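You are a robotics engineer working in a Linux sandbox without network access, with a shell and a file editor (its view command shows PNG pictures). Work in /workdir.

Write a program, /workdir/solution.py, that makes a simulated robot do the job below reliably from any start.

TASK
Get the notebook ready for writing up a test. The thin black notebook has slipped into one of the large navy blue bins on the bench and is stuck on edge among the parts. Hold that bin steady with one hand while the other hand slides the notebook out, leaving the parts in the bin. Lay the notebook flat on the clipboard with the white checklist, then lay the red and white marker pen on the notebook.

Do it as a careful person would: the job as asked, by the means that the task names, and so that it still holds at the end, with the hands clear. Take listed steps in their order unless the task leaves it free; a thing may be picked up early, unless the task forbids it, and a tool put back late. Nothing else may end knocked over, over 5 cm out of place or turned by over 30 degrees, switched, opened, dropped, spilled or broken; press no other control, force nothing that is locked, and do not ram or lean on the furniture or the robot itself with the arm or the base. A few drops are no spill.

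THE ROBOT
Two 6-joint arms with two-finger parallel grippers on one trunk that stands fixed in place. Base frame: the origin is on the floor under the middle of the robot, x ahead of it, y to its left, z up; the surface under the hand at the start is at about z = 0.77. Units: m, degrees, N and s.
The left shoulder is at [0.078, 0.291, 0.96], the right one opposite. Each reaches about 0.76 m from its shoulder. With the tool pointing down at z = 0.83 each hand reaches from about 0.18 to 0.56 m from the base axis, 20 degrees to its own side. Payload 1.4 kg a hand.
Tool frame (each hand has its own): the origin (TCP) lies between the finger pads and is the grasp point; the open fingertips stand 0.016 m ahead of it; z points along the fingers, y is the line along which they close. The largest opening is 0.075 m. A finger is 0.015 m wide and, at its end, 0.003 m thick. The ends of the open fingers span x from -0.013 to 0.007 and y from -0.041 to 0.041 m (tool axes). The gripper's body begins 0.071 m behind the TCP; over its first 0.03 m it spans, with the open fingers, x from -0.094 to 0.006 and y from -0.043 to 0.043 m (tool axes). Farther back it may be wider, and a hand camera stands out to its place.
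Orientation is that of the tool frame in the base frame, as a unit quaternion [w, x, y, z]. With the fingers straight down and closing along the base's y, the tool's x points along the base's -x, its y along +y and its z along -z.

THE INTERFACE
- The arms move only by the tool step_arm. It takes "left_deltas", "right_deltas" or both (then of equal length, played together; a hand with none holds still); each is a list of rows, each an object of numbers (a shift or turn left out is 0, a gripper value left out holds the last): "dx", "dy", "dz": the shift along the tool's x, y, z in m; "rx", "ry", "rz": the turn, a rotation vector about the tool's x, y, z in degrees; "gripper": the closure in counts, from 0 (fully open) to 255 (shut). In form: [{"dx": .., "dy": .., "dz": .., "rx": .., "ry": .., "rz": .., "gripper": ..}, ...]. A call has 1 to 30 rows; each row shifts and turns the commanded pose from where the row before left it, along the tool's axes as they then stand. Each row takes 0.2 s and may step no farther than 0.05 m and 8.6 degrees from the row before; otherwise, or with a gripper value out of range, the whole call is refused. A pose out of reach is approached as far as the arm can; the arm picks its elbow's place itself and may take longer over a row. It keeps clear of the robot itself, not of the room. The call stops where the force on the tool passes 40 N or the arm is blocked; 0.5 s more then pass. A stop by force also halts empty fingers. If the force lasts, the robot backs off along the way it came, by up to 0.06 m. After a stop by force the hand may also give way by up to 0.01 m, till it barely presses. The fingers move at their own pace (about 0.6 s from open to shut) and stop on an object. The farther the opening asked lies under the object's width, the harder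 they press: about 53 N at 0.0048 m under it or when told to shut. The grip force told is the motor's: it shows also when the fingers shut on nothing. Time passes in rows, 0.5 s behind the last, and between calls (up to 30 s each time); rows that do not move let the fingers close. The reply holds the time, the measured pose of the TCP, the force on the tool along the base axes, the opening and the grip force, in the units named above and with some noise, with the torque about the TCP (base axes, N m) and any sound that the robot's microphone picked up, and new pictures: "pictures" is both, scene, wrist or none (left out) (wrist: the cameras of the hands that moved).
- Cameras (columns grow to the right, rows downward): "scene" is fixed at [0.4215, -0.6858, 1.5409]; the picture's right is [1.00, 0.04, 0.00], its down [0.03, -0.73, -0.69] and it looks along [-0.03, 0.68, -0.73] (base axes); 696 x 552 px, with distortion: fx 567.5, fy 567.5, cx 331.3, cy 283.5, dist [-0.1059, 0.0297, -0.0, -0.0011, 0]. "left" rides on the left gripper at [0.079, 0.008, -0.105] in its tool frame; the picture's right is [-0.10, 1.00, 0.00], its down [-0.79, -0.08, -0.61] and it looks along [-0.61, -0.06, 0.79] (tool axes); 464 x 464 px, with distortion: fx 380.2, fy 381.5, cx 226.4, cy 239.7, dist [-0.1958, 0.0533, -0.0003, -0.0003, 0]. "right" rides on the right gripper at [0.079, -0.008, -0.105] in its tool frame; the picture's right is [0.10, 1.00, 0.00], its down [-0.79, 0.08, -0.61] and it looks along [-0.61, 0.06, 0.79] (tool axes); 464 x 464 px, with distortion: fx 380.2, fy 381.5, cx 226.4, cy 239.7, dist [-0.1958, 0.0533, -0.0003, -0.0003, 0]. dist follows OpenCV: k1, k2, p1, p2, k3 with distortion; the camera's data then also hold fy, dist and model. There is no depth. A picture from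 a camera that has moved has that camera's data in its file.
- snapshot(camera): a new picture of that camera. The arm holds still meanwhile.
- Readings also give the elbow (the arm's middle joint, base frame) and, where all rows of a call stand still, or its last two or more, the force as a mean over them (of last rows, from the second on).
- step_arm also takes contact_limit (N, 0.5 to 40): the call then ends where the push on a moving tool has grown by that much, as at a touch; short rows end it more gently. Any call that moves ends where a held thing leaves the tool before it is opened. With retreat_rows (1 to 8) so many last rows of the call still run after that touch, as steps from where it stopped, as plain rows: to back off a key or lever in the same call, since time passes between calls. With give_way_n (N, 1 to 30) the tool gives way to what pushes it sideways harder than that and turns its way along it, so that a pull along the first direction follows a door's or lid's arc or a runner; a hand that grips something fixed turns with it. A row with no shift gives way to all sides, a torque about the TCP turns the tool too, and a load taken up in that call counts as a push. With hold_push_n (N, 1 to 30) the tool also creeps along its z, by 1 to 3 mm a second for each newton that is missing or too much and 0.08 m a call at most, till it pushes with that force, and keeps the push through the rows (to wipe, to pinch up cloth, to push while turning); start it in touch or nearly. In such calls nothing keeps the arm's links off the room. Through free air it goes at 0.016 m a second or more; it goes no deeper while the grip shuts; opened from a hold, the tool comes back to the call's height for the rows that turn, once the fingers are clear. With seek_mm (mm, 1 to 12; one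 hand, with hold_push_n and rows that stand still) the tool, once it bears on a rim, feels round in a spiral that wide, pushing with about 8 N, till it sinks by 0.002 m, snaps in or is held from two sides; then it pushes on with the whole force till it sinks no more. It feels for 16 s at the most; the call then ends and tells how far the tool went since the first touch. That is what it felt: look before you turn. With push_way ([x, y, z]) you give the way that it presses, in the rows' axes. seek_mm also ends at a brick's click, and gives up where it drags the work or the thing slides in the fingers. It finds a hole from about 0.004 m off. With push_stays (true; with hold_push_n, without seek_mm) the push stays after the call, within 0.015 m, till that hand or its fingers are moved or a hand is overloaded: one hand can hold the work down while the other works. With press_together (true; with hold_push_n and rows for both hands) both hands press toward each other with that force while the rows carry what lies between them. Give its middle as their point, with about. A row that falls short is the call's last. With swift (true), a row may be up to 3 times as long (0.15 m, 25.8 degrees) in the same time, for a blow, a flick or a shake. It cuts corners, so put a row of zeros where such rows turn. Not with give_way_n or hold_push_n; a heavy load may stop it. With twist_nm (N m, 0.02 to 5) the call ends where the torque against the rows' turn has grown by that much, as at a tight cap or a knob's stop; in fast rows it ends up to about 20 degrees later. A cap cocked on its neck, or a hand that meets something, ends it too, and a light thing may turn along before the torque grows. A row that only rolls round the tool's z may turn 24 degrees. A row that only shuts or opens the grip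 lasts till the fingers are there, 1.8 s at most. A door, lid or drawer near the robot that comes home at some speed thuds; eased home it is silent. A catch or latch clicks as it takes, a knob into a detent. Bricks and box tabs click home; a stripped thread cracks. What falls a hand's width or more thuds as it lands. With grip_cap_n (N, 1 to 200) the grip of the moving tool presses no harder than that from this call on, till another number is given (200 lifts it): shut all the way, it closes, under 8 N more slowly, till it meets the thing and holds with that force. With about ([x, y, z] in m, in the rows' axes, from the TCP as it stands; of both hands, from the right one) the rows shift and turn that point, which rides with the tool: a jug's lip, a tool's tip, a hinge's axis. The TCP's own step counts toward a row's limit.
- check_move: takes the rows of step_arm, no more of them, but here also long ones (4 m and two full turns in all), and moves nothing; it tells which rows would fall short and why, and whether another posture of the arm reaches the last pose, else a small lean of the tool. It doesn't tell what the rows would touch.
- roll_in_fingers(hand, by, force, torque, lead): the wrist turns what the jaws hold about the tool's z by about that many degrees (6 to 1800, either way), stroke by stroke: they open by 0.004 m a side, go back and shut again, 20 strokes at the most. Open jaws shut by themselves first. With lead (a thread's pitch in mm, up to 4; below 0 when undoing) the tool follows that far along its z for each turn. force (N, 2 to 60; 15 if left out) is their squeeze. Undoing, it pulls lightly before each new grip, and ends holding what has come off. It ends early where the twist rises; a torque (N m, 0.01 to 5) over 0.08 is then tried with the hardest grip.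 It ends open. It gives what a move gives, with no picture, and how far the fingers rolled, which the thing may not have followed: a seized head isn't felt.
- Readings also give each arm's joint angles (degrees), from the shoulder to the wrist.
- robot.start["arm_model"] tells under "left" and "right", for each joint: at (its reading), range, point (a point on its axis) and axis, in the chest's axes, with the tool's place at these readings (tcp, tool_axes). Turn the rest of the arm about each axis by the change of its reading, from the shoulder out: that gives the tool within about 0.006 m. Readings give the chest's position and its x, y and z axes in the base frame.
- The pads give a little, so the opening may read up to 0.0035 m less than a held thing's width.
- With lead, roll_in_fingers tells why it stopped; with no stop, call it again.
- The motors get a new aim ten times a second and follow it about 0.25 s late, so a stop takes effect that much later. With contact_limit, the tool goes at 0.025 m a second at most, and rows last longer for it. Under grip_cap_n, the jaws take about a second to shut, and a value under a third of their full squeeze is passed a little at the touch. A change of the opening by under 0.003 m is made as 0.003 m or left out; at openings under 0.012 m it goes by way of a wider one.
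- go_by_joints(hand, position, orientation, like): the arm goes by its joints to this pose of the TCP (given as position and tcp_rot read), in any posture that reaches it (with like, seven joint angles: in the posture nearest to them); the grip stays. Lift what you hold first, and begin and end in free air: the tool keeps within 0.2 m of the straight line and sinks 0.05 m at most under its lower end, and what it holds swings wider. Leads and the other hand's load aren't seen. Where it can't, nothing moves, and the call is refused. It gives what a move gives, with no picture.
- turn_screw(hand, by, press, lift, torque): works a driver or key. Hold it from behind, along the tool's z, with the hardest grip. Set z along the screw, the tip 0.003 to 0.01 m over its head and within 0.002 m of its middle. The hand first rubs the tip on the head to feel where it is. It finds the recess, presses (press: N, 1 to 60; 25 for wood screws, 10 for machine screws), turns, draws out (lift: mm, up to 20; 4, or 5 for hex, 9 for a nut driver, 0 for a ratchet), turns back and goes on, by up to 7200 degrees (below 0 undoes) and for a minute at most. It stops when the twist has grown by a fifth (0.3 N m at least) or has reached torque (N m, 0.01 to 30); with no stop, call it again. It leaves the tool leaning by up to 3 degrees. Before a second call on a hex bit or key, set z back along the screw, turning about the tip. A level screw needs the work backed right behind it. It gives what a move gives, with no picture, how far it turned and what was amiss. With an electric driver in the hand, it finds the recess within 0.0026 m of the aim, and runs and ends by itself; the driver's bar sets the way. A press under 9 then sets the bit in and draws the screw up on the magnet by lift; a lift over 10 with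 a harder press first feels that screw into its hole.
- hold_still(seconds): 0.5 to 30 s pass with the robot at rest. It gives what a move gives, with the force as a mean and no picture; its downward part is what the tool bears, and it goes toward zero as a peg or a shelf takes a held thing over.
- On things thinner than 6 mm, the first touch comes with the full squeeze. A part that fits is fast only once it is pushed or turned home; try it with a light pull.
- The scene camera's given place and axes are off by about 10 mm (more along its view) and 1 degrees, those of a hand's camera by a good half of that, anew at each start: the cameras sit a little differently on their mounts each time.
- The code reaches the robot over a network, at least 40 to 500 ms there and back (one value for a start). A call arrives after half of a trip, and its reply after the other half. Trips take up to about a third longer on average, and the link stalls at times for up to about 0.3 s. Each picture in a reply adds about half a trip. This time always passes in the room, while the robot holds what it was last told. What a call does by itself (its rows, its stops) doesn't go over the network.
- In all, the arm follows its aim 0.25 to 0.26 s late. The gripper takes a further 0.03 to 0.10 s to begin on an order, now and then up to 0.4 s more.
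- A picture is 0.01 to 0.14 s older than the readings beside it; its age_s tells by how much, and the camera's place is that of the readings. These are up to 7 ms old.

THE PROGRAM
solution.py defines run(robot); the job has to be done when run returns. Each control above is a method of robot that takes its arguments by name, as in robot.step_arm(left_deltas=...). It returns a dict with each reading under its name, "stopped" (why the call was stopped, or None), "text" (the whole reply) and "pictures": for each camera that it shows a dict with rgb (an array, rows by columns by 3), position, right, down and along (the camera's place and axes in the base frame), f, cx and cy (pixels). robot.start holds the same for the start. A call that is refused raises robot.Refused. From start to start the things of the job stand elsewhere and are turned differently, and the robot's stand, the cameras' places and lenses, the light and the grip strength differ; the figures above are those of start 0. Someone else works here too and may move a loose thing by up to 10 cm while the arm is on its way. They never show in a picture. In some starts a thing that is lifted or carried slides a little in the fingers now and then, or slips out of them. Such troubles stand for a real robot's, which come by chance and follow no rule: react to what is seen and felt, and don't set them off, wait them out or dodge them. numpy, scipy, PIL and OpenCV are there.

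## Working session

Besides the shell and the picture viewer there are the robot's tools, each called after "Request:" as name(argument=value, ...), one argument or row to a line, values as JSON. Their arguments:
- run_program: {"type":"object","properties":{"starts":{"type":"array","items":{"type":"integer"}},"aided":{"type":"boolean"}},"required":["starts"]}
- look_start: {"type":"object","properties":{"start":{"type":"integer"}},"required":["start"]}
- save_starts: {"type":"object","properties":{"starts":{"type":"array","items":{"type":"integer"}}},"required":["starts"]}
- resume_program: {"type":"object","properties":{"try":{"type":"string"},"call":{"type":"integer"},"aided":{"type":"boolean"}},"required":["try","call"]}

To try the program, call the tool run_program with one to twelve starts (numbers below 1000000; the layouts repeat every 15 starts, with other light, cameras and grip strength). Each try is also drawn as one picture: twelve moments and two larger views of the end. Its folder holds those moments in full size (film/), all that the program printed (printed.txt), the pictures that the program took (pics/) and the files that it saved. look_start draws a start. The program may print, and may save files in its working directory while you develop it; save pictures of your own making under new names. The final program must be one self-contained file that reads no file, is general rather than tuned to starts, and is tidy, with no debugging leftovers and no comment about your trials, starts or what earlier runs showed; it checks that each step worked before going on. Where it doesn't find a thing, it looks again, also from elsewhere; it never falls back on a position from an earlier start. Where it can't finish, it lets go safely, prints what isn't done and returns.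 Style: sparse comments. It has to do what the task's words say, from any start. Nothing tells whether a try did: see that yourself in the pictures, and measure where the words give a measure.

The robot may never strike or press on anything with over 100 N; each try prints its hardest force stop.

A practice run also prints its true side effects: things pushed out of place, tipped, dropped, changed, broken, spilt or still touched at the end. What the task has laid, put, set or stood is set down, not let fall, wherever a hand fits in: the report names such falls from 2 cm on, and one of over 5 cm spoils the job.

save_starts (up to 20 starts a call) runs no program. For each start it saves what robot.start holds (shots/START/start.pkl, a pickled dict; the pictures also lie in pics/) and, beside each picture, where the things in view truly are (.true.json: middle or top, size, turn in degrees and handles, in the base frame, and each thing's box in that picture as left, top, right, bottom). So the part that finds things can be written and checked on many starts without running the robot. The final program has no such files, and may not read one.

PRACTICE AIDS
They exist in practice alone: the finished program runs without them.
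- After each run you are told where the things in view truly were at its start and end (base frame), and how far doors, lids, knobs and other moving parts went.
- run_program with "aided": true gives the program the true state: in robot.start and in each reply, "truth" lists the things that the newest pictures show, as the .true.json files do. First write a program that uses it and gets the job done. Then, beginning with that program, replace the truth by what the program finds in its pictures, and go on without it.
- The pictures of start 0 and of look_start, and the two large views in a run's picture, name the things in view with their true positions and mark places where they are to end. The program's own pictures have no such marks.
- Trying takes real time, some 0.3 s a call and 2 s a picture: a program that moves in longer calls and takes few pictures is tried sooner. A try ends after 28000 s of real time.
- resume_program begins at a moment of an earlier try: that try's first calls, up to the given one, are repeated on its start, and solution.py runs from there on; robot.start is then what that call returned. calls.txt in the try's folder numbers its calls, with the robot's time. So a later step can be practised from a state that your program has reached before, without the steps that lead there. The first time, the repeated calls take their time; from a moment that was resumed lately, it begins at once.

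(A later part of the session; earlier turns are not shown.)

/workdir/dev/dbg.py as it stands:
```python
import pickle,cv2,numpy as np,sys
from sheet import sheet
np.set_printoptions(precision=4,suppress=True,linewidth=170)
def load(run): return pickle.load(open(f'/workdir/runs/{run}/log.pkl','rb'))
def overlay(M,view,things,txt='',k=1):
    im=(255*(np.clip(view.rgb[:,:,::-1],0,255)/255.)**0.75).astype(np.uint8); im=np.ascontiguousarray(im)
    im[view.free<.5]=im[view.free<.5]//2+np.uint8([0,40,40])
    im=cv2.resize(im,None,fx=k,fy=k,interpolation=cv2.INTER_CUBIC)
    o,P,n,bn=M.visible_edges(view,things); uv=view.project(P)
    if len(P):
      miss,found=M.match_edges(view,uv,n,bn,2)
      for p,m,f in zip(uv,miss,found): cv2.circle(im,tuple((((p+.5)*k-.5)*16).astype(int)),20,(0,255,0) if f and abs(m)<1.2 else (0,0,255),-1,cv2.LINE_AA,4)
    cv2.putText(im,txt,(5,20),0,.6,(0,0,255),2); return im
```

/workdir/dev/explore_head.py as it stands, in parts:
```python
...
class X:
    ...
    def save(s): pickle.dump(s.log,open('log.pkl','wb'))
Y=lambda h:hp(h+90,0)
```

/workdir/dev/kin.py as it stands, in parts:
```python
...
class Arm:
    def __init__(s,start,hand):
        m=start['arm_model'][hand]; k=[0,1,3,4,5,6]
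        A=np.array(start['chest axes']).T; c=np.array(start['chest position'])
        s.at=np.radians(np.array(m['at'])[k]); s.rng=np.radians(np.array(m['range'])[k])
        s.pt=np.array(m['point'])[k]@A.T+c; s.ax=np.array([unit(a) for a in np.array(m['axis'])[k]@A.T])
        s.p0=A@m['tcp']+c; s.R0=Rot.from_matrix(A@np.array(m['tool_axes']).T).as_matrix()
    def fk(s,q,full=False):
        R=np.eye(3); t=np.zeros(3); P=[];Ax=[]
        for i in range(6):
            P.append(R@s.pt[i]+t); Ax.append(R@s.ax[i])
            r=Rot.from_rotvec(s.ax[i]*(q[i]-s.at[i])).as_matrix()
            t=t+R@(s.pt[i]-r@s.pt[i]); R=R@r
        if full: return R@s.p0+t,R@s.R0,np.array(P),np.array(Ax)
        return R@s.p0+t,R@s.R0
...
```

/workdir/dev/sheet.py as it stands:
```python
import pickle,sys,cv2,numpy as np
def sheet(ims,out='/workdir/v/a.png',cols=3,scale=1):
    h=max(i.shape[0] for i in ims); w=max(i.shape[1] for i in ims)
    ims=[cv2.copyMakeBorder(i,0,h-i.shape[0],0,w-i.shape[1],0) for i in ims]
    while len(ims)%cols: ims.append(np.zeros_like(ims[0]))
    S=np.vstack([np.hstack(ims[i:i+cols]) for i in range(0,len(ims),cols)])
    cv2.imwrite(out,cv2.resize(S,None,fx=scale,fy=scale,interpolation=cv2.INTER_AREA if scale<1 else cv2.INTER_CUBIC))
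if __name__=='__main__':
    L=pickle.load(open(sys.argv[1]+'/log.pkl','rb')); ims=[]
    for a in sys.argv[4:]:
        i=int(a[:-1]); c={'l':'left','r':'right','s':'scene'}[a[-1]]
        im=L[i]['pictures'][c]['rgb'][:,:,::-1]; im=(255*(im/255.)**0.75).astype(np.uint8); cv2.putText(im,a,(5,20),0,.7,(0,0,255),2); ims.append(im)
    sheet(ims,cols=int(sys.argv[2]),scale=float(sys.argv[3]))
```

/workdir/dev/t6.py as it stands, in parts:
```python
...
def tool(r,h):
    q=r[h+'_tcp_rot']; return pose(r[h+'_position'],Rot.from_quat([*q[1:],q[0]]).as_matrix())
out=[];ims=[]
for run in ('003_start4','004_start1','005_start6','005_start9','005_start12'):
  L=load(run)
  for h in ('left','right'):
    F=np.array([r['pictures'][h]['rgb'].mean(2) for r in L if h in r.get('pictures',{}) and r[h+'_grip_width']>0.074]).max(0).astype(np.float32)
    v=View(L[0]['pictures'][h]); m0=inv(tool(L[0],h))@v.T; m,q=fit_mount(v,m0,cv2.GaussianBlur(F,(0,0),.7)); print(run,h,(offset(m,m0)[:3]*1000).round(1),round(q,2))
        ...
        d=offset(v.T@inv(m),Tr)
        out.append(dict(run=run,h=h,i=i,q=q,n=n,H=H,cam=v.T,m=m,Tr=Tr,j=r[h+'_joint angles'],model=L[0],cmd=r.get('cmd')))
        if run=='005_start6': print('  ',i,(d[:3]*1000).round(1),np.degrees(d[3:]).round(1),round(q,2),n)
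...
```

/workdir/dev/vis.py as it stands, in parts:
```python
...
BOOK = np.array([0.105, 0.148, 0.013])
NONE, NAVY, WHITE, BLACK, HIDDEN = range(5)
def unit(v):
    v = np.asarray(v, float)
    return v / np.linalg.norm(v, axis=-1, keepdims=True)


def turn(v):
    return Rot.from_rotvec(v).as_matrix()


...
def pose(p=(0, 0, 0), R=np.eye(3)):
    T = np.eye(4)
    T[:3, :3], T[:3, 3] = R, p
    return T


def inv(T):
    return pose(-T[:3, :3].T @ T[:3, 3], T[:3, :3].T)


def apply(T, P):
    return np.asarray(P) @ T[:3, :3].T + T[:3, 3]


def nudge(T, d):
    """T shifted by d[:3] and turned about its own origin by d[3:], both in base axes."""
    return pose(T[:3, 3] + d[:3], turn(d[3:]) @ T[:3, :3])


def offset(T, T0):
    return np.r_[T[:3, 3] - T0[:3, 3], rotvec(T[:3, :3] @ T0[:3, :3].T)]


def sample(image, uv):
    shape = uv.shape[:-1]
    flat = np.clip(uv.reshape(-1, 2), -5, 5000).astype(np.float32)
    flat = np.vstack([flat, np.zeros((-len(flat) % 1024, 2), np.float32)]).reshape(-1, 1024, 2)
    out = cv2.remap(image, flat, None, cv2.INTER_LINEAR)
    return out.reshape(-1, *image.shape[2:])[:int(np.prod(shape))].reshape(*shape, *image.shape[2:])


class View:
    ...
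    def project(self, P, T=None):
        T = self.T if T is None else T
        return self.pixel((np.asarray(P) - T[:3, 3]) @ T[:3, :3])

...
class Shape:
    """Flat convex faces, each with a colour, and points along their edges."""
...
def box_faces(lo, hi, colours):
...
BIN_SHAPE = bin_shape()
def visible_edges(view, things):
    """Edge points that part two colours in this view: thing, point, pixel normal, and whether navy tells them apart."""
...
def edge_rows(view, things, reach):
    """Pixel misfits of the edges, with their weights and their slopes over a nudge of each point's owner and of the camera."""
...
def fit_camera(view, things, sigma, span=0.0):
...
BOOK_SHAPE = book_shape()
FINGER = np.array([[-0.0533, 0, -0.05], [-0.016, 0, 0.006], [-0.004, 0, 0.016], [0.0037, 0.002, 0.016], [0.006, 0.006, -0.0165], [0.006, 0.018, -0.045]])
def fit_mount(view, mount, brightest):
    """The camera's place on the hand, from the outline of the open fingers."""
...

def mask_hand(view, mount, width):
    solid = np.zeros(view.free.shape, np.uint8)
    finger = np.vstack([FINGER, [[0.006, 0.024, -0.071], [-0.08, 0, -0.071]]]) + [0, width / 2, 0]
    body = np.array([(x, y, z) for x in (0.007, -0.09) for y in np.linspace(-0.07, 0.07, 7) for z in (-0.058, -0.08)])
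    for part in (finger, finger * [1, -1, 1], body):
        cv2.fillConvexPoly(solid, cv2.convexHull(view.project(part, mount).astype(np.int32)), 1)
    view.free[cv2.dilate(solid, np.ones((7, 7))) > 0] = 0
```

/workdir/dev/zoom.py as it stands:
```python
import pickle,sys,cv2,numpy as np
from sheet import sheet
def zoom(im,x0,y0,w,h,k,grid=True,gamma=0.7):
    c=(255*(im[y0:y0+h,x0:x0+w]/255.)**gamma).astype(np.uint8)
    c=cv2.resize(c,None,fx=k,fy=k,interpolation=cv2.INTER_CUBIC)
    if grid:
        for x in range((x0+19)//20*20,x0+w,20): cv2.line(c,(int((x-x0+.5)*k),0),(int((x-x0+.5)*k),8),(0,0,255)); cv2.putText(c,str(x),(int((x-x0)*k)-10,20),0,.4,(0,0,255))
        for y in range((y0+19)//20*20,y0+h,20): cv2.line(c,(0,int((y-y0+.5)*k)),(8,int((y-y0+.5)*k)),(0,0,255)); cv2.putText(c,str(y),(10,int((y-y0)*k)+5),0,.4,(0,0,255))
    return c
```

View /workdir/v/a.png

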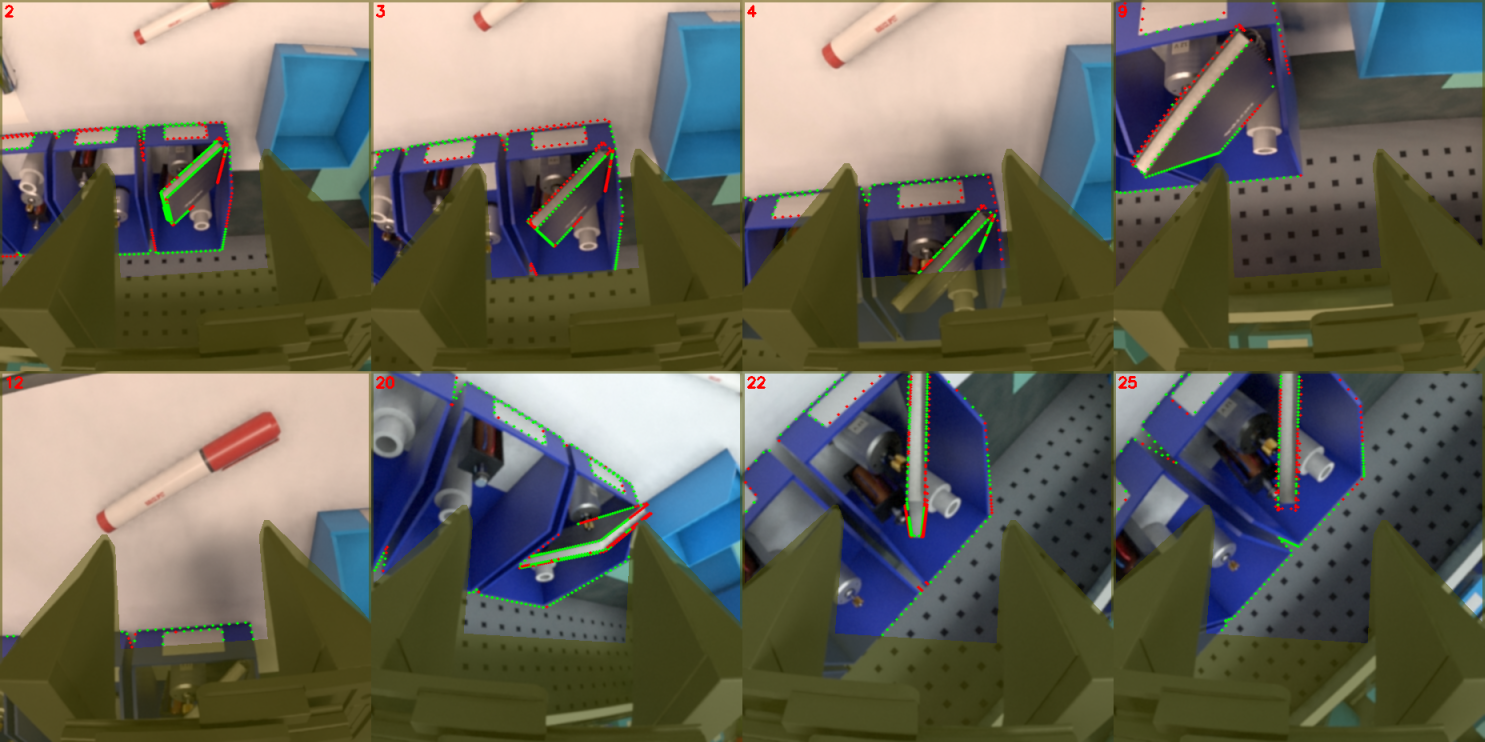

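```bash
cd /workdir/dev; python3 - <<'E'
s=open('vis.py').read()
a=s.index('def mask_hand')
s=s[:a]+'''def mask_hand(view, mount, width):
    solid = np.zeros(view.free.shape, np.uint8)
    finger = np.vstack([FINGER, [[0.006, 0.024, -0.071], [-0.08, 0, -0.071]]]) + [0, width / 2, 0]
    for side in (1, -1):
        cv2.fillConvexPoly(solid, cv2.convexHull(view.project(finger * [1, side, 1], mount).astype(np.int32)), 1)
    slide = view.project([(0.007, y, -0.056) for y in np.linspace(-0.06, 0.06, 9)], mount)
    cv2.fillPoly(solid, [np.vstack([slide, slide[::-1] + [0, 500]]).astype(np.int32)], 1)
    view.free[cv2.dilate(solid, np.ones((7, 7))) > 0] = 0
'''
open('vis.py','w').write(s)
E
cat > t7.py <<'E'
from dbg import *
import vis as M, time
from vis import *
from zoom import zoom
R=turn([0,0,np.radians(-26)])
bins=[(BIN_SHAPE,pose(np.array([.714,.065,.77])-0.125*i*R[:,1],R)) for i in range(5)]
n=unit([.52,.48,.707]); x=unit([-.11,-.783,.612]); x=unit(x-n*(x@n)); Tb=pose([.687,.088,.836],np.c_[x,np.cross(n,x),n])
def tool(r,h):
    q=r[h+'_tcp_rot']; return pose(r[h+'_position'],Rot.from_quat([*q[1:],q[0]]).as_matrix())
hid=Shape(box_faces(-BOOK/2-.002,BOOK/2+.002,[HIDDEN]*6)+[([(0,0,0),(0.01,0,0),(0,0.01,0)],BLACK)])
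out=[];VV=[]
for run in ('003_start4','004_start1','005_start6','005_start9','005_start12'):
  L=load(run)
  for h in ('left','right'):
    F=np.array([r['pictures'][h]['rgb'].mean(2) for r in L if h in r.get('pictures',{}) and r[h+'_grip_width']>0.074]).max(0).astype(np.float32)
    v=View(L[0]['pictures'][h]); m0=inv(tool(L[0],h))@v.T; m,q=fit_mount(v,m0,cv2.GaussianBlur(F,(0,0),.7))
    for i,r in enumerate(L):
        if h not in r.get('pictures',{}): continue
        v=View(r['pictures'][h]); Tr=v.T@inv(m0); v.T=Tr@m; mask_hand(v,m,r[h+'_grip_width'])
        th=bins+[(hid,Tb)]
        if len(visible_edges(v,th)[0])<40: continue
        H,q,n=fit_camera(v,th,np.r_[[.015]*3,[.06]*3],0.04)
        H,q,n=fit_camera(v,th,np.r_[[.015]*3,[.06]*3])
        d=offset(v.T@inv(m),Tr)
        out.append(dict(run=run,h=h,i=i,q=q,n=n,H=H,cam=v.T,m=m,Tr=Tr,j=r[h+'_joint angles'],model={k:L[0][k] for k in('arm_model','chest axes','chest position')},cmd=r.get('cmd')))
        if run=='005_start6': print(h[0],i,(d[:3]*1000).round(),np.degrees(d[3:]).round(1),round(q,2),n,end=' | ')
        if q>.8 and n>100: VV.append((run,i,v))
pickle.dump(out,open('cal.pkl','wb'))
print(len(VV))
for reach in (8,5,3,3,2,2):
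    A=np.eye(6); b=np.zeros(6); qq=[]
    for _,_,v in VV:
        o,P,slope,miss,found=edge_rows(v,bins+[(BOOK_SHAPE,Tb)],reach); k=o==5
        J=np.hstack([slope,np.cross(P-Tb[:3,3],slope)])[k]; w=(found/(1+(miss/(.3*reach))**2))[k]
        A+=J.T@(J*w[:,None]); b+=J.T@(w*miss[k]); qq+=list((found&(abs(miss)<1.2))[k])
    Tb=nudge(Tb,np.linalg.solve(A,b))
print(Tb,np.mean(qq)); np.save('Tb.npy',Tb)
ims=[]
for run,i,v in VV:
    if (run,i) in(('004_start1',3),('005_start12',25),('005_start9',22),('005_start12',9),('005_start9',2),('005_start12',20)):
        c=v.project(Tb[:3,3]+[-.04,.02,.01]); im=overlay(M,v,bins+[(BOOK_SHAPE,Tb)],k=2.2); ims.append(cv2.getRectSubPix(im,(480,480),tuple(np.clip(c*2.2,240,780))))
sheet(ims,cols=3)
E
python3 t7.py
```

```text
l 0 [-7.  5. -9.] [ 2.   2.1 -0.3] 0.58 38 | l 2 [ -5.   7. -15.] [ 1.2  2.7 -1.6] 0.74 184 | l 3 [ -5.   7. -13.] [ 1.3  2.9 -1.5] 0.87 150 | l 4 [-4.  9. -7.] [ 1.9  3.7 -0.9] 0.91 76 | l 5 [-4.  8. -8.] [ 1.8  3.6 -1. ] 0.92 65 | l 6 [-6.  8. -7.] [ 2.   3.3 -0.5] 0.89 64 | l 7 [-7.  6. -5.] [ 2.7  3.5 -0.1] 0.81 68 | l 8 [ -4.   4. -16.] [ 1.2  3.5 -1.4] 0.97 71 | l 11 [ -4.   5. -15.] [ 1.1  3.4 -1.3] 0.94 83 | l 12 [-6.  7. -7.] [1.7 2.2 0.2] 0.87 38 | l 14 [-5.  4. -5.] [ 1.5  2.9 -0.7] 0.74 46 | l 15 [ -4.  15. -11.] [ 2.8  2.7 -1.4] 0.91 110 | l 16 [  2.  22. -18.] [ 4.3  1.5 -1.4] 0.76 90 | r 0 [-5.  5.  1.] [ 3.7 -0.6 -2.4] 0.92 111 | r 1 [-5.  6. -1.] [ 2.3 -2.1 -2.7] 0.92 95 | r 18 [-7.  8. -2.] [ 2.4 -2.  -3. ] 1.0 101 | r 19 [-8.  7. -1.] [ 2.9 -1.3 -2.4] 0.92 167 | r 20 [-0.  8. 18.] [ 4.7 -3.8 -2.2] 0.98 134 | r 21 [-6.  5.  6.] [ 3.7 -1.  -1. ] 0.87 138 | r 22 [-8.  5.  7.] [ 3.8 -1.1 -0.9] 0.92 116 | r 23 [-6.  5.  7.] [ 3.7 -1.  -0.9] 0.84 141 | r 24 [-5.  9.  1.] [ 3.6 -1.6 -0.8] 0.87 139 | r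 25 [-6.  7.  4.] [ 3.8 -1.6 -0.4] 0.88 113 | r 26 [-4.  9.  1.] [ 3.6 -1.6 -0.9] 0.84 143 | r 27 [-8.  8. -2.] [ 2.6 -2.  -2.6] 0.99 97 | r 28 [-6. 10.  0.] [ 3.  -1.8 -2.2] 0.91 116 | r 29 [-8.  4.  7.] [ 1.9 -1.3 -1.7] 1.0 129 | r 30 [-13.   1.   8.] [ 1.4 -1.1 -0.8] 1.0 165 | 77
[[-0.1146  0.858   0.5007  0.6884]
 [-0.776  -0.392   0.4941  0.0887]
 [ 0.6202 -0.3319  0.7108  0.8333]
 [ 0.      0.      0.      1.    ]] 0.49756888168557534
```

View /workdir/v/a.png

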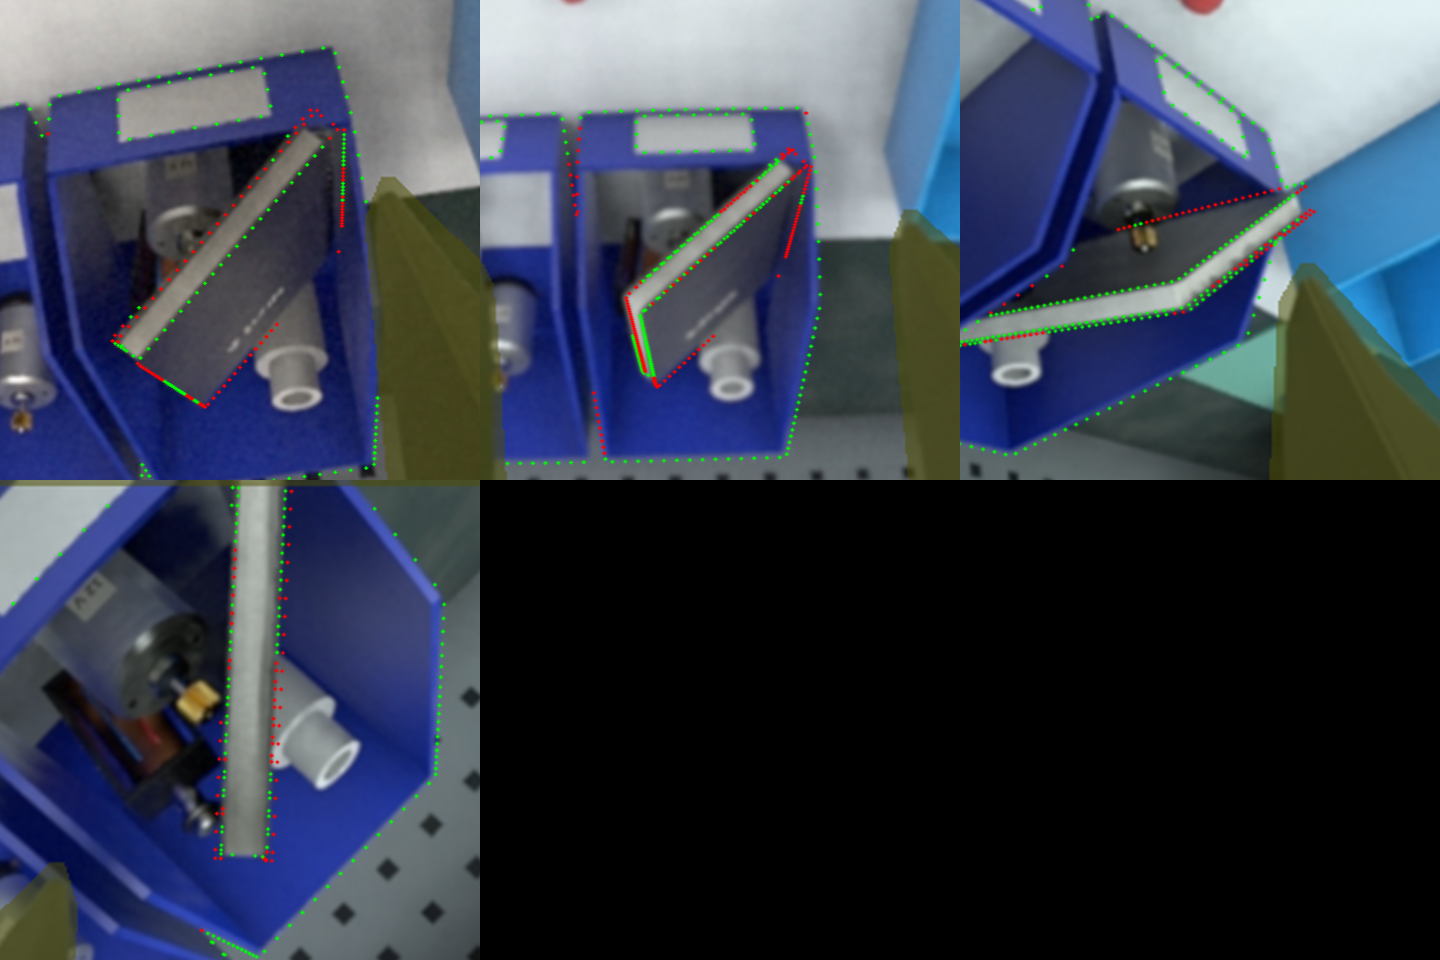

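```bash
cd /workdir/dev; cat > t8.py <<'E'
exec(open('t7.py').read().split("print(len(VV))")[0].replace("if run=='005_start6': print","if 0: print"))
Tb=np.load('Tb.npy')
def shape(w,l,t,cover,inset):
    x,y,z=w/2,l/2,t/2
    return Shape(box_faces((-x, -y, z - cover), (x, y, z), [BLACK] * 6) + box_faces((-x, -y, -z), (x, y, cover - z), [BLACK] * 6)
                 + box_faces((inset - x, inset - y, cover - z), (x - inset, y - inset, z - cover), [WHITE] * 6)[:4], 0.004)
VV=VV[::2]
def ev(p,Tb,its=(4,2)):
  S=shape(*p)
  for reach in its:
    A=np.eye(6); b=np.zeros(6); qq=[]
    for _,_,v in VV:
        o,P,slope,miss,found=edge_rows(v,bins[:1]+[(S,Tb)],reach); k=o==1
        J=np.hstack([slope,np.cross(P-Tb[:3,3],slope)])[k]; w=(found/(1+(miss/(.3*reach))**2))[k]
        A+=J.T@(J*w[:,None]); b+=J.T@(w*miss[k]); qq+=list((found/(1+(miss/.8)**2))[k])
    Tb=nudge(Tb,np.linalg.solve(A,b))
  return np.mean(qq),Tb
p=np.array([.099,.148,.011,.001,.0003]); best,Tb=ev(p,Tb,(10,8,5,3,2))
for it in range(2):
  for i,st in enumerate((.002,.002,.0005,.0003,.0003)):
    for s in (1,-1):
        while True:
            q=p.copy(); q[i]+=s*st
            if q[i]<0: break
            e,T=ev(q,Tb)
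            if e<=best: break
            best,p,Tb=e,q,T
  print(p,best)
print(Tb); np.save('Tb.npy',Tb)
E
python3 t8.py
cat > t9.py <<'E'
from dbg import *
from vis import *
from kin import Arm
D=pickle.load(open('cal.pkl','rb'))
import itertools
def feats(A,q):
    p,R,P,Ax=A.fk(q,True)
    J=np.vstack([np.cross(Ax,p-P).T,Ax.T])
    com=[(P[1]+P[2])/2,(P[2]+P[3])/2,P[3],P[4],(P[5]+p)/2]; mass=[1.47,.98,.46,.4,.7]
    tau=np.array([sum(m*np.cross(c-P[j],[0,0,-9.81])@Ax[j] for k,(c,m) in enumerate(zip(com,mass)) if k+1>=j) for j in range(6)])
    return J,tau
for model in ('none','joint','joint+sag','joint+sag+play','joint+sag+base','joint+sag+tool'):
  tot=[];
  for run,h in itertools.product(('004_start1','005_start6','005_start9','005_start12'),('left','right')):
    S=[d for d in D if d['run']==run and d['h']==h and d['q']>.8 and d['n']>60]; A=Arm(S[0]['model'],h)
    X=[];Y=[];W=[]
    for d in S:
        q=np.radians(np.array(d['j'])[[0,1,3,4,5,6]]); J,tau=feats(A,q); T=d['cam']@inv(d['m']); y=offset(T,d['Tr'])
        r=d['cam'][:3,3]-T[:3,3]; G=np.eye(6); G[:3,3:]=-np.cross(np.eye(3),r)  # tool nudge -> cam nudge
        C=np.linalg.inv(G.T@d['H']@G+np.eye(6)*1e2)+np.diag(np.r_[[.0007]*3,[.003]*3]**2); w=np.linalg.cholesky(np.linalg.inv(C)).T
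        cols=[np.zeros((6,1))]
        if 'joint' in model: cols.append(J*.03)
        if 'sag' in model: cols.append(J*tau*np.array([0,.005,.005,.03,.03,.03]))
        if 'play' in model: cols.append(J*np.tanh(tau/.15)*.015)
        if 'base' in model: B=np.eye(6); B[:3,3:]=np.cross(np.eye(3),T[:3,3]-A.pt[0]); cols.append(B*np.r_[[.003]*3,[.01]*3])
        if 'tool' in model: cols.append(np.kron(np.eye(2),T[:3,:3])*np.r_[[.003]*3,[.01]*3])
        X.append(np.hstack(cols)); Y.append(y); W.append(w)
    def fit(idx):
        a=np.vstack([W[i]@X[i] for i in idx]); b=np.concatenate([W[i]@Y[i] for i in idx]); return np.linalg.solve(a.T@a+np.eye(a.shape[1]),a.T@b)
    th=fit(range(len(S))); res=np.array([y-x@th for x,y in zip(X,Y)]); tot+=[np.r_[r[:3]*1000,np.degrees(r[3:]),np.mean((w@r)**2)] for r,w in zip(res,W)]
    if model=='joint+sag+tool': print(run,h,len(S),th[1:].round(1))
  tot=np.array(tot); print(model,np.sqrt((tot[:,:6]**2).mean(0)).round(2),tot[:,6].mean().round(2))
E
python3 t9.py
```

```text
none [5.25 7.52 9.85 3.05 2.51 2.57] 127.46
joint [2.69 3.5  4.57 0.61 0.77 0.51] 10.76
joint+sag [2.9  3.25 4.24 0.58 0.77 0.5 ] 8.61
joint+sag+play [2.98 3.23 4.15 0.55 0.73 0.47] 7.71
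joint+sag+base [2.03 2.19 3.42 0.48 0.56 0.39] 5.2
004_start1 left 10 [ 0.  -0.6  0.4  0.2 -1.  -3.2  0.   0.3 -0.   0.5 -0.2  0.  -1.   2.3  0.6 -0.8 -0.9  0.8]
004_start1 right 15 [ 0.8  0.3 -0.4  0.8  3.1 -1.2  0.   0.3 -0.6  1.  -0.4 -1.   2.   1.6  1.5 -1.5  1.1 -0.5]
005_start6 left 8 [ 0.2  1.1  0.5  1.1  0.4 -0.6  0.  -0.7  0.6  0.1 -1.   0.1 -2.   2.9  1.5  0.4  0.1 -0.2]
005_start6 right 15 [-0.2 -0.4  0.8 -1.7 -1.6  1.3  0.  -0.3  0.8 -0.2  0.3  1.1  1.6 -0.9 -0.8  0.4 -3.  -0.1]
005_start9 left 11 [ 0.  -0.4  0.4  0.3 -0.8 -0.6  0.   0.3 -0.2  0.4 -0.3  0.2 -0.2  3.   0.1 -0.6 -1.  -0.3]
005_start9 right 14 [-0.4  2.1 -2.2  2.8  0.2 -1.4  0.  -0.4 -0.2  0.9 -0.4  0.2  1.2 -0.2  3.4  0.8  0.6  0.1]
005_start12 left 10 [-0.3 -0.7  0.4  0.8 -1.1  1.9  0.   0.4  0.2  0.4 -0.9  0.  -2.1  3.2  0.6 -0.9 -1.5 -1.1]
005_start12 right 15 [ 0.1 -0.3  0.8 -2.3 -1.7  0.1  0.  -0.6  1.3 -0.3  0.2  2.2  1.4 -1.7 -0.   1.6 -5.1 -1.8]
joint+sag+tool [1.86 2.66 3.82 0.43 0.56 0.35] 5.39Traceback (most recent call last):
  File "/workdir/dev/t8.py", line 18, in <module>
    p=np.array([.099,.148,.011,.001,.0003]); best,Tb=ev(p,Tb,(10,8,5,3,2))
                                                     ~~^^^^^^^^^^^^^^^^^^^
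  File "/workdir/dev/t8.py", line 13, in ev
    o,P,slope,miss,found=edge_rows(v,bins[:1]+[(S,Tb)],reach); k=o==1
                         ~~~~~~~~~^^^^^^^^^^^^^^^^^^^^^^^^^^^
  File "/workdir/dev/vis.py", line 194, in edge_rows
    miss, found = match_edges(view, uv, normal, by_navy, reach)
                  ~~~~~~~~~~~^^^^^^^^^^^^^^^^^^^^^^^^^^^^^^^^^^
  File "/workdir/dev/vis.py", line 178, in match_edges
    profile = np.where(by_navy[:, None], sample(view.navy, at), sample(view.light, at))
                                         ~~~~~~^^^^^^^^^^^^^^^
  File "/workdir/dev/vis.py", line 52, in sample
    out = cv2.remap(image, flat, None, cv2.INTER_LINEAR)
cv2.error: OpenCV(4.12.0) /io/opencv/modules/imgproc/src/imgwarp.cpp:1703: error: (-215:Assertion failed) !_map1.empty() in function 'remap'
```

```bash
cd /workdir/dev; sed -i 's/np.zeros((-len(flat) % 1024, 2), np.float32)/np.zeros((1024 - len(flat) % 1024, 2), np.float32)/' vis.py; python3 t8.py; cat > t10.py <<'E'
from dbg import *
from vis import *
D=pickle.load(open('cal.pkl','rb'))
R=turn([0,0,np.radians(-26)]); T=pose([.355,-.168,.7735],R)
g=np.stack(np.meshgrid(np.arange(-.15,.15,.0008),np.arange(.22,-.2,-.0008)),-1); G=apply(T,np.dstack([g,0*g[...,0]]))
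ims=[]
for run,i in (('005_start6',1),('005_start9',27),('005_start12',0),('004_start1',18)):
    d=[d for d in D if d['run']==run and d['i']==i and d['h']=='right'][0]; v=View(load(run)[i]['pictures']['right']); v.T=d['cam']
    im=sample(v.rgb,v.project(G)).astype(np.uint8)[:,:,::-1].copy()
    for x in np.arange(-.1,.11,.05): cv2.putText(im,f'{x:.2f}',(int((x+.15)/.0008)-15,520),0,.4,(0,0,255)); cv2.line(im,(int((x+.15)/.0008),500),(int((x+.15)/.0008),508),(0,0,255))
    for y in np.arange(-.15,.21,.05): cv2.putText(im,f'{y:.2f}',(10,int((.22-y)/.0008)+4),0,.4,(0,0,255)); cv2.line(im,(0,int((.22-y)/.0008)),(8,int((.22-y)/.0008)),(0,0,255))
    ims.append(im)
sheet(ims,cols=4)
E
python3 t10.py
```

```text
[0.095  0.132  0.011  0.0007 0.    ] 0.512604876972269
[0.095  0.128  0.011  0.0007 0.    ] 0.5135989936139058
[[-0.1156  0.8596  0.4978  0.6794]
 [-0.7713 -0.3935  0.5003  0.0891]
 [ 0.6259 -0.3261  0.7085  0.8392]
 [ 0.      0.      0.      1.    ]]
```

View /workdir/v/a.png

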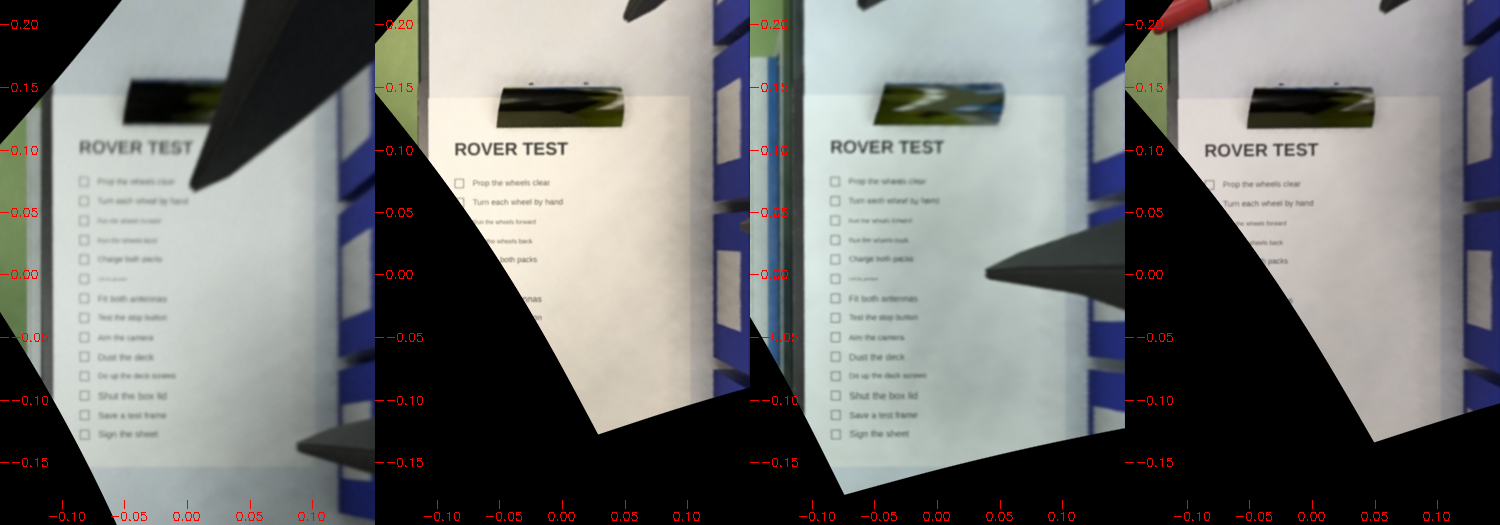

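```bash
cd /workdir/dev; cat > t11.py <<'E'
from dbg import *
from vis import *
from kin import Arm
import itertools
D=pickle.load(open('cal.pkl','rb'))
def basis(A,q,par):
    p,R,P,Ax=A.fk(q,True)
    J=np.vstack([np.cross(Ax,p-P).T,Ax.T])
    com=[(P[1]+P[2])/2,(P[2]+P[3])/2,P[3],P[4],(P[5]+p)/2]; mass=[1.47,.98,.46,.4,.7]
    tau=np.array([sum(m*np.cross(c-P[j],[0,0,-9.81])@Ax[j] for k,(c,m) in enumerate(zip(com,mass)) if k+1>=j) for j in range(6)])
    j1,j2,sag,sagw,play,harm,lt,lr,tt,tr,bt,br,nt,nr=par
    cols=[J*np.r_[[j1]*3,[j2]*3],J*tau*np.r_[0,sag,sag,[sagw]*3],J*np.tanh(tau/.15)*play,J*np.sin(q)*harm,J*np.cos(q)*harm]
    Rl=np.eye(3)
    for i in range(7):
        o=P[i] if i<6 else p
        B=np.eye(6); B[:3,3:]=np.cross(np.eye(3),p-o).T
        s=np.r_[[bt]*3,[br]*3] if i==0 else np.r_[[tt]*3,[tr]*3] if i==6 else np.r_[[lt]*3,[lr]*3]
        cols.append(B@np.kron(np.eye(2),Rl)*s)
        if i<6: Rl=Rl@turn(A.ax[i]*(q[i]-A.at[i]))
    return np.hstack(cols),np.diag(np.r_[[nt]*3,[nr]*3]**2)
G_=[]
for run,h in itertools.product(('003_start4','004_start1','005_start6','005_start9','005_start12'),('left','right')):
    S=[d for d in D if d['run']==run and d['h']==h and d['q']>.72 and d['n']>60 and not(run!='003_start4' and d['i'] in(5,6,7))]; A=Arm(S[0]['model'],h); rows=[]
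    for d in S:
        q=np.radians(np.array(d['j'])[[0,1,3,4,5,6]]); T=d['cam']@inv(d['m']); y=offset(T,d['Tr'])
        G=np.eye(6); G[:3,3:]=np.cross(np.eye(3),d['cam'][:3,3]-T[:3,3]).T
        rows.append((q,y,np.linalg.inv(G.T@d['H']@G+np.eye(6)*1e2),d['i']))
    G_.append((A,rows,run,h))
def nll(par,show=False):
    tot=0
    for A,rows,run,h in G_:
        B=[basis(A,r[0],par) for r in rows]; X=np.vstack([b[0] for b in B]); y=np.concatenate([r[1] for r in rows]); K=X@X.T
        for i,r in enumerate(rows): K[6*i:6*i+6,6*i:6*i+6]+=r[2]+B[i][1]
        tot+=y@np.linalg.solve(K,y)+np.linalg.slogdet(K)[1]
        if show and run!='003_start4':
            tr=np.repeat([r[3] in(0,2,3,8,11,19,21,22) for r in rows],6); e=(y[~tr]-K[~tr][:,tr]@np.linalg.solve(K[tr][:,tr],y[tr])).reshape(-1,6)
            print(run,h,' '.join(f"{r[3]}:{(x[:3]*1e3).round().astype(int)}/{np.degrees(np.linalg.norm(x[3:])):.1f}" for r,x in zip([r for r in rows if r[3] not in(0,2,3,8,11,19,21,22)],e) if r[3] in(4,12,15,16,28,29,30)))
    return tot
par=np.array([.015,.035,.002,.01,.005,.005,.0015,.004,.005,.01,.005,.01,.001,.003]); best=nll(par)
for it in range(3):
    for i in range(len(par)):
        for f in (1.6,1/1.6):
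            q=par.copy(); q[i]*=f; e=nll(q)
            if e<best: best,par=e,q; break
print(par,best); nll(par,True)
E
python3 t11.py
```

```text
[0.0094 0.035  0.0005 0.0039 0.008  0.0205 0.0015 0.001  0.0031 0.0024 0.008  0.01   0.0016 0.0048] -5663.192903364783
004_start1 left 15:[ 1  2 -2]/0.4 16:[ 3  4 -3]/0.8
004_start1 right 28:[1 3 1]/0.8 29:[ 2  2 -1]/0.3 30:[1 5 0]/1.0
005_start6 left 4:[2 3 5]/1.1 15:[1 4 0]/0.8 16:[ 6  8 -5]/1.5
005_start6 right 28:[-2  2  2]/0.4 29:[-3  0  3]/0.6 30:[-5  1  5]/1.1
005_start9 left 4:[1 2 3]/0.5 15:[0 1 0]/0.6 16:[-2  2 -3]/0.7
005_start9 right 28:[-1  4 -3]/0.1 29:[-1  5 -3]/0.4 30:[ 0  6 -2]/0.8
005_start12 left 4:[2 3 1]/0.3 15:[-1  2 -1]/0.6 16:[ 0  4 -5]/0.8
005_start12 right 28:[-3  2  1]/0.5 29:[-4  0  3]/0.9 30:[-5  1  4]/1.8
```

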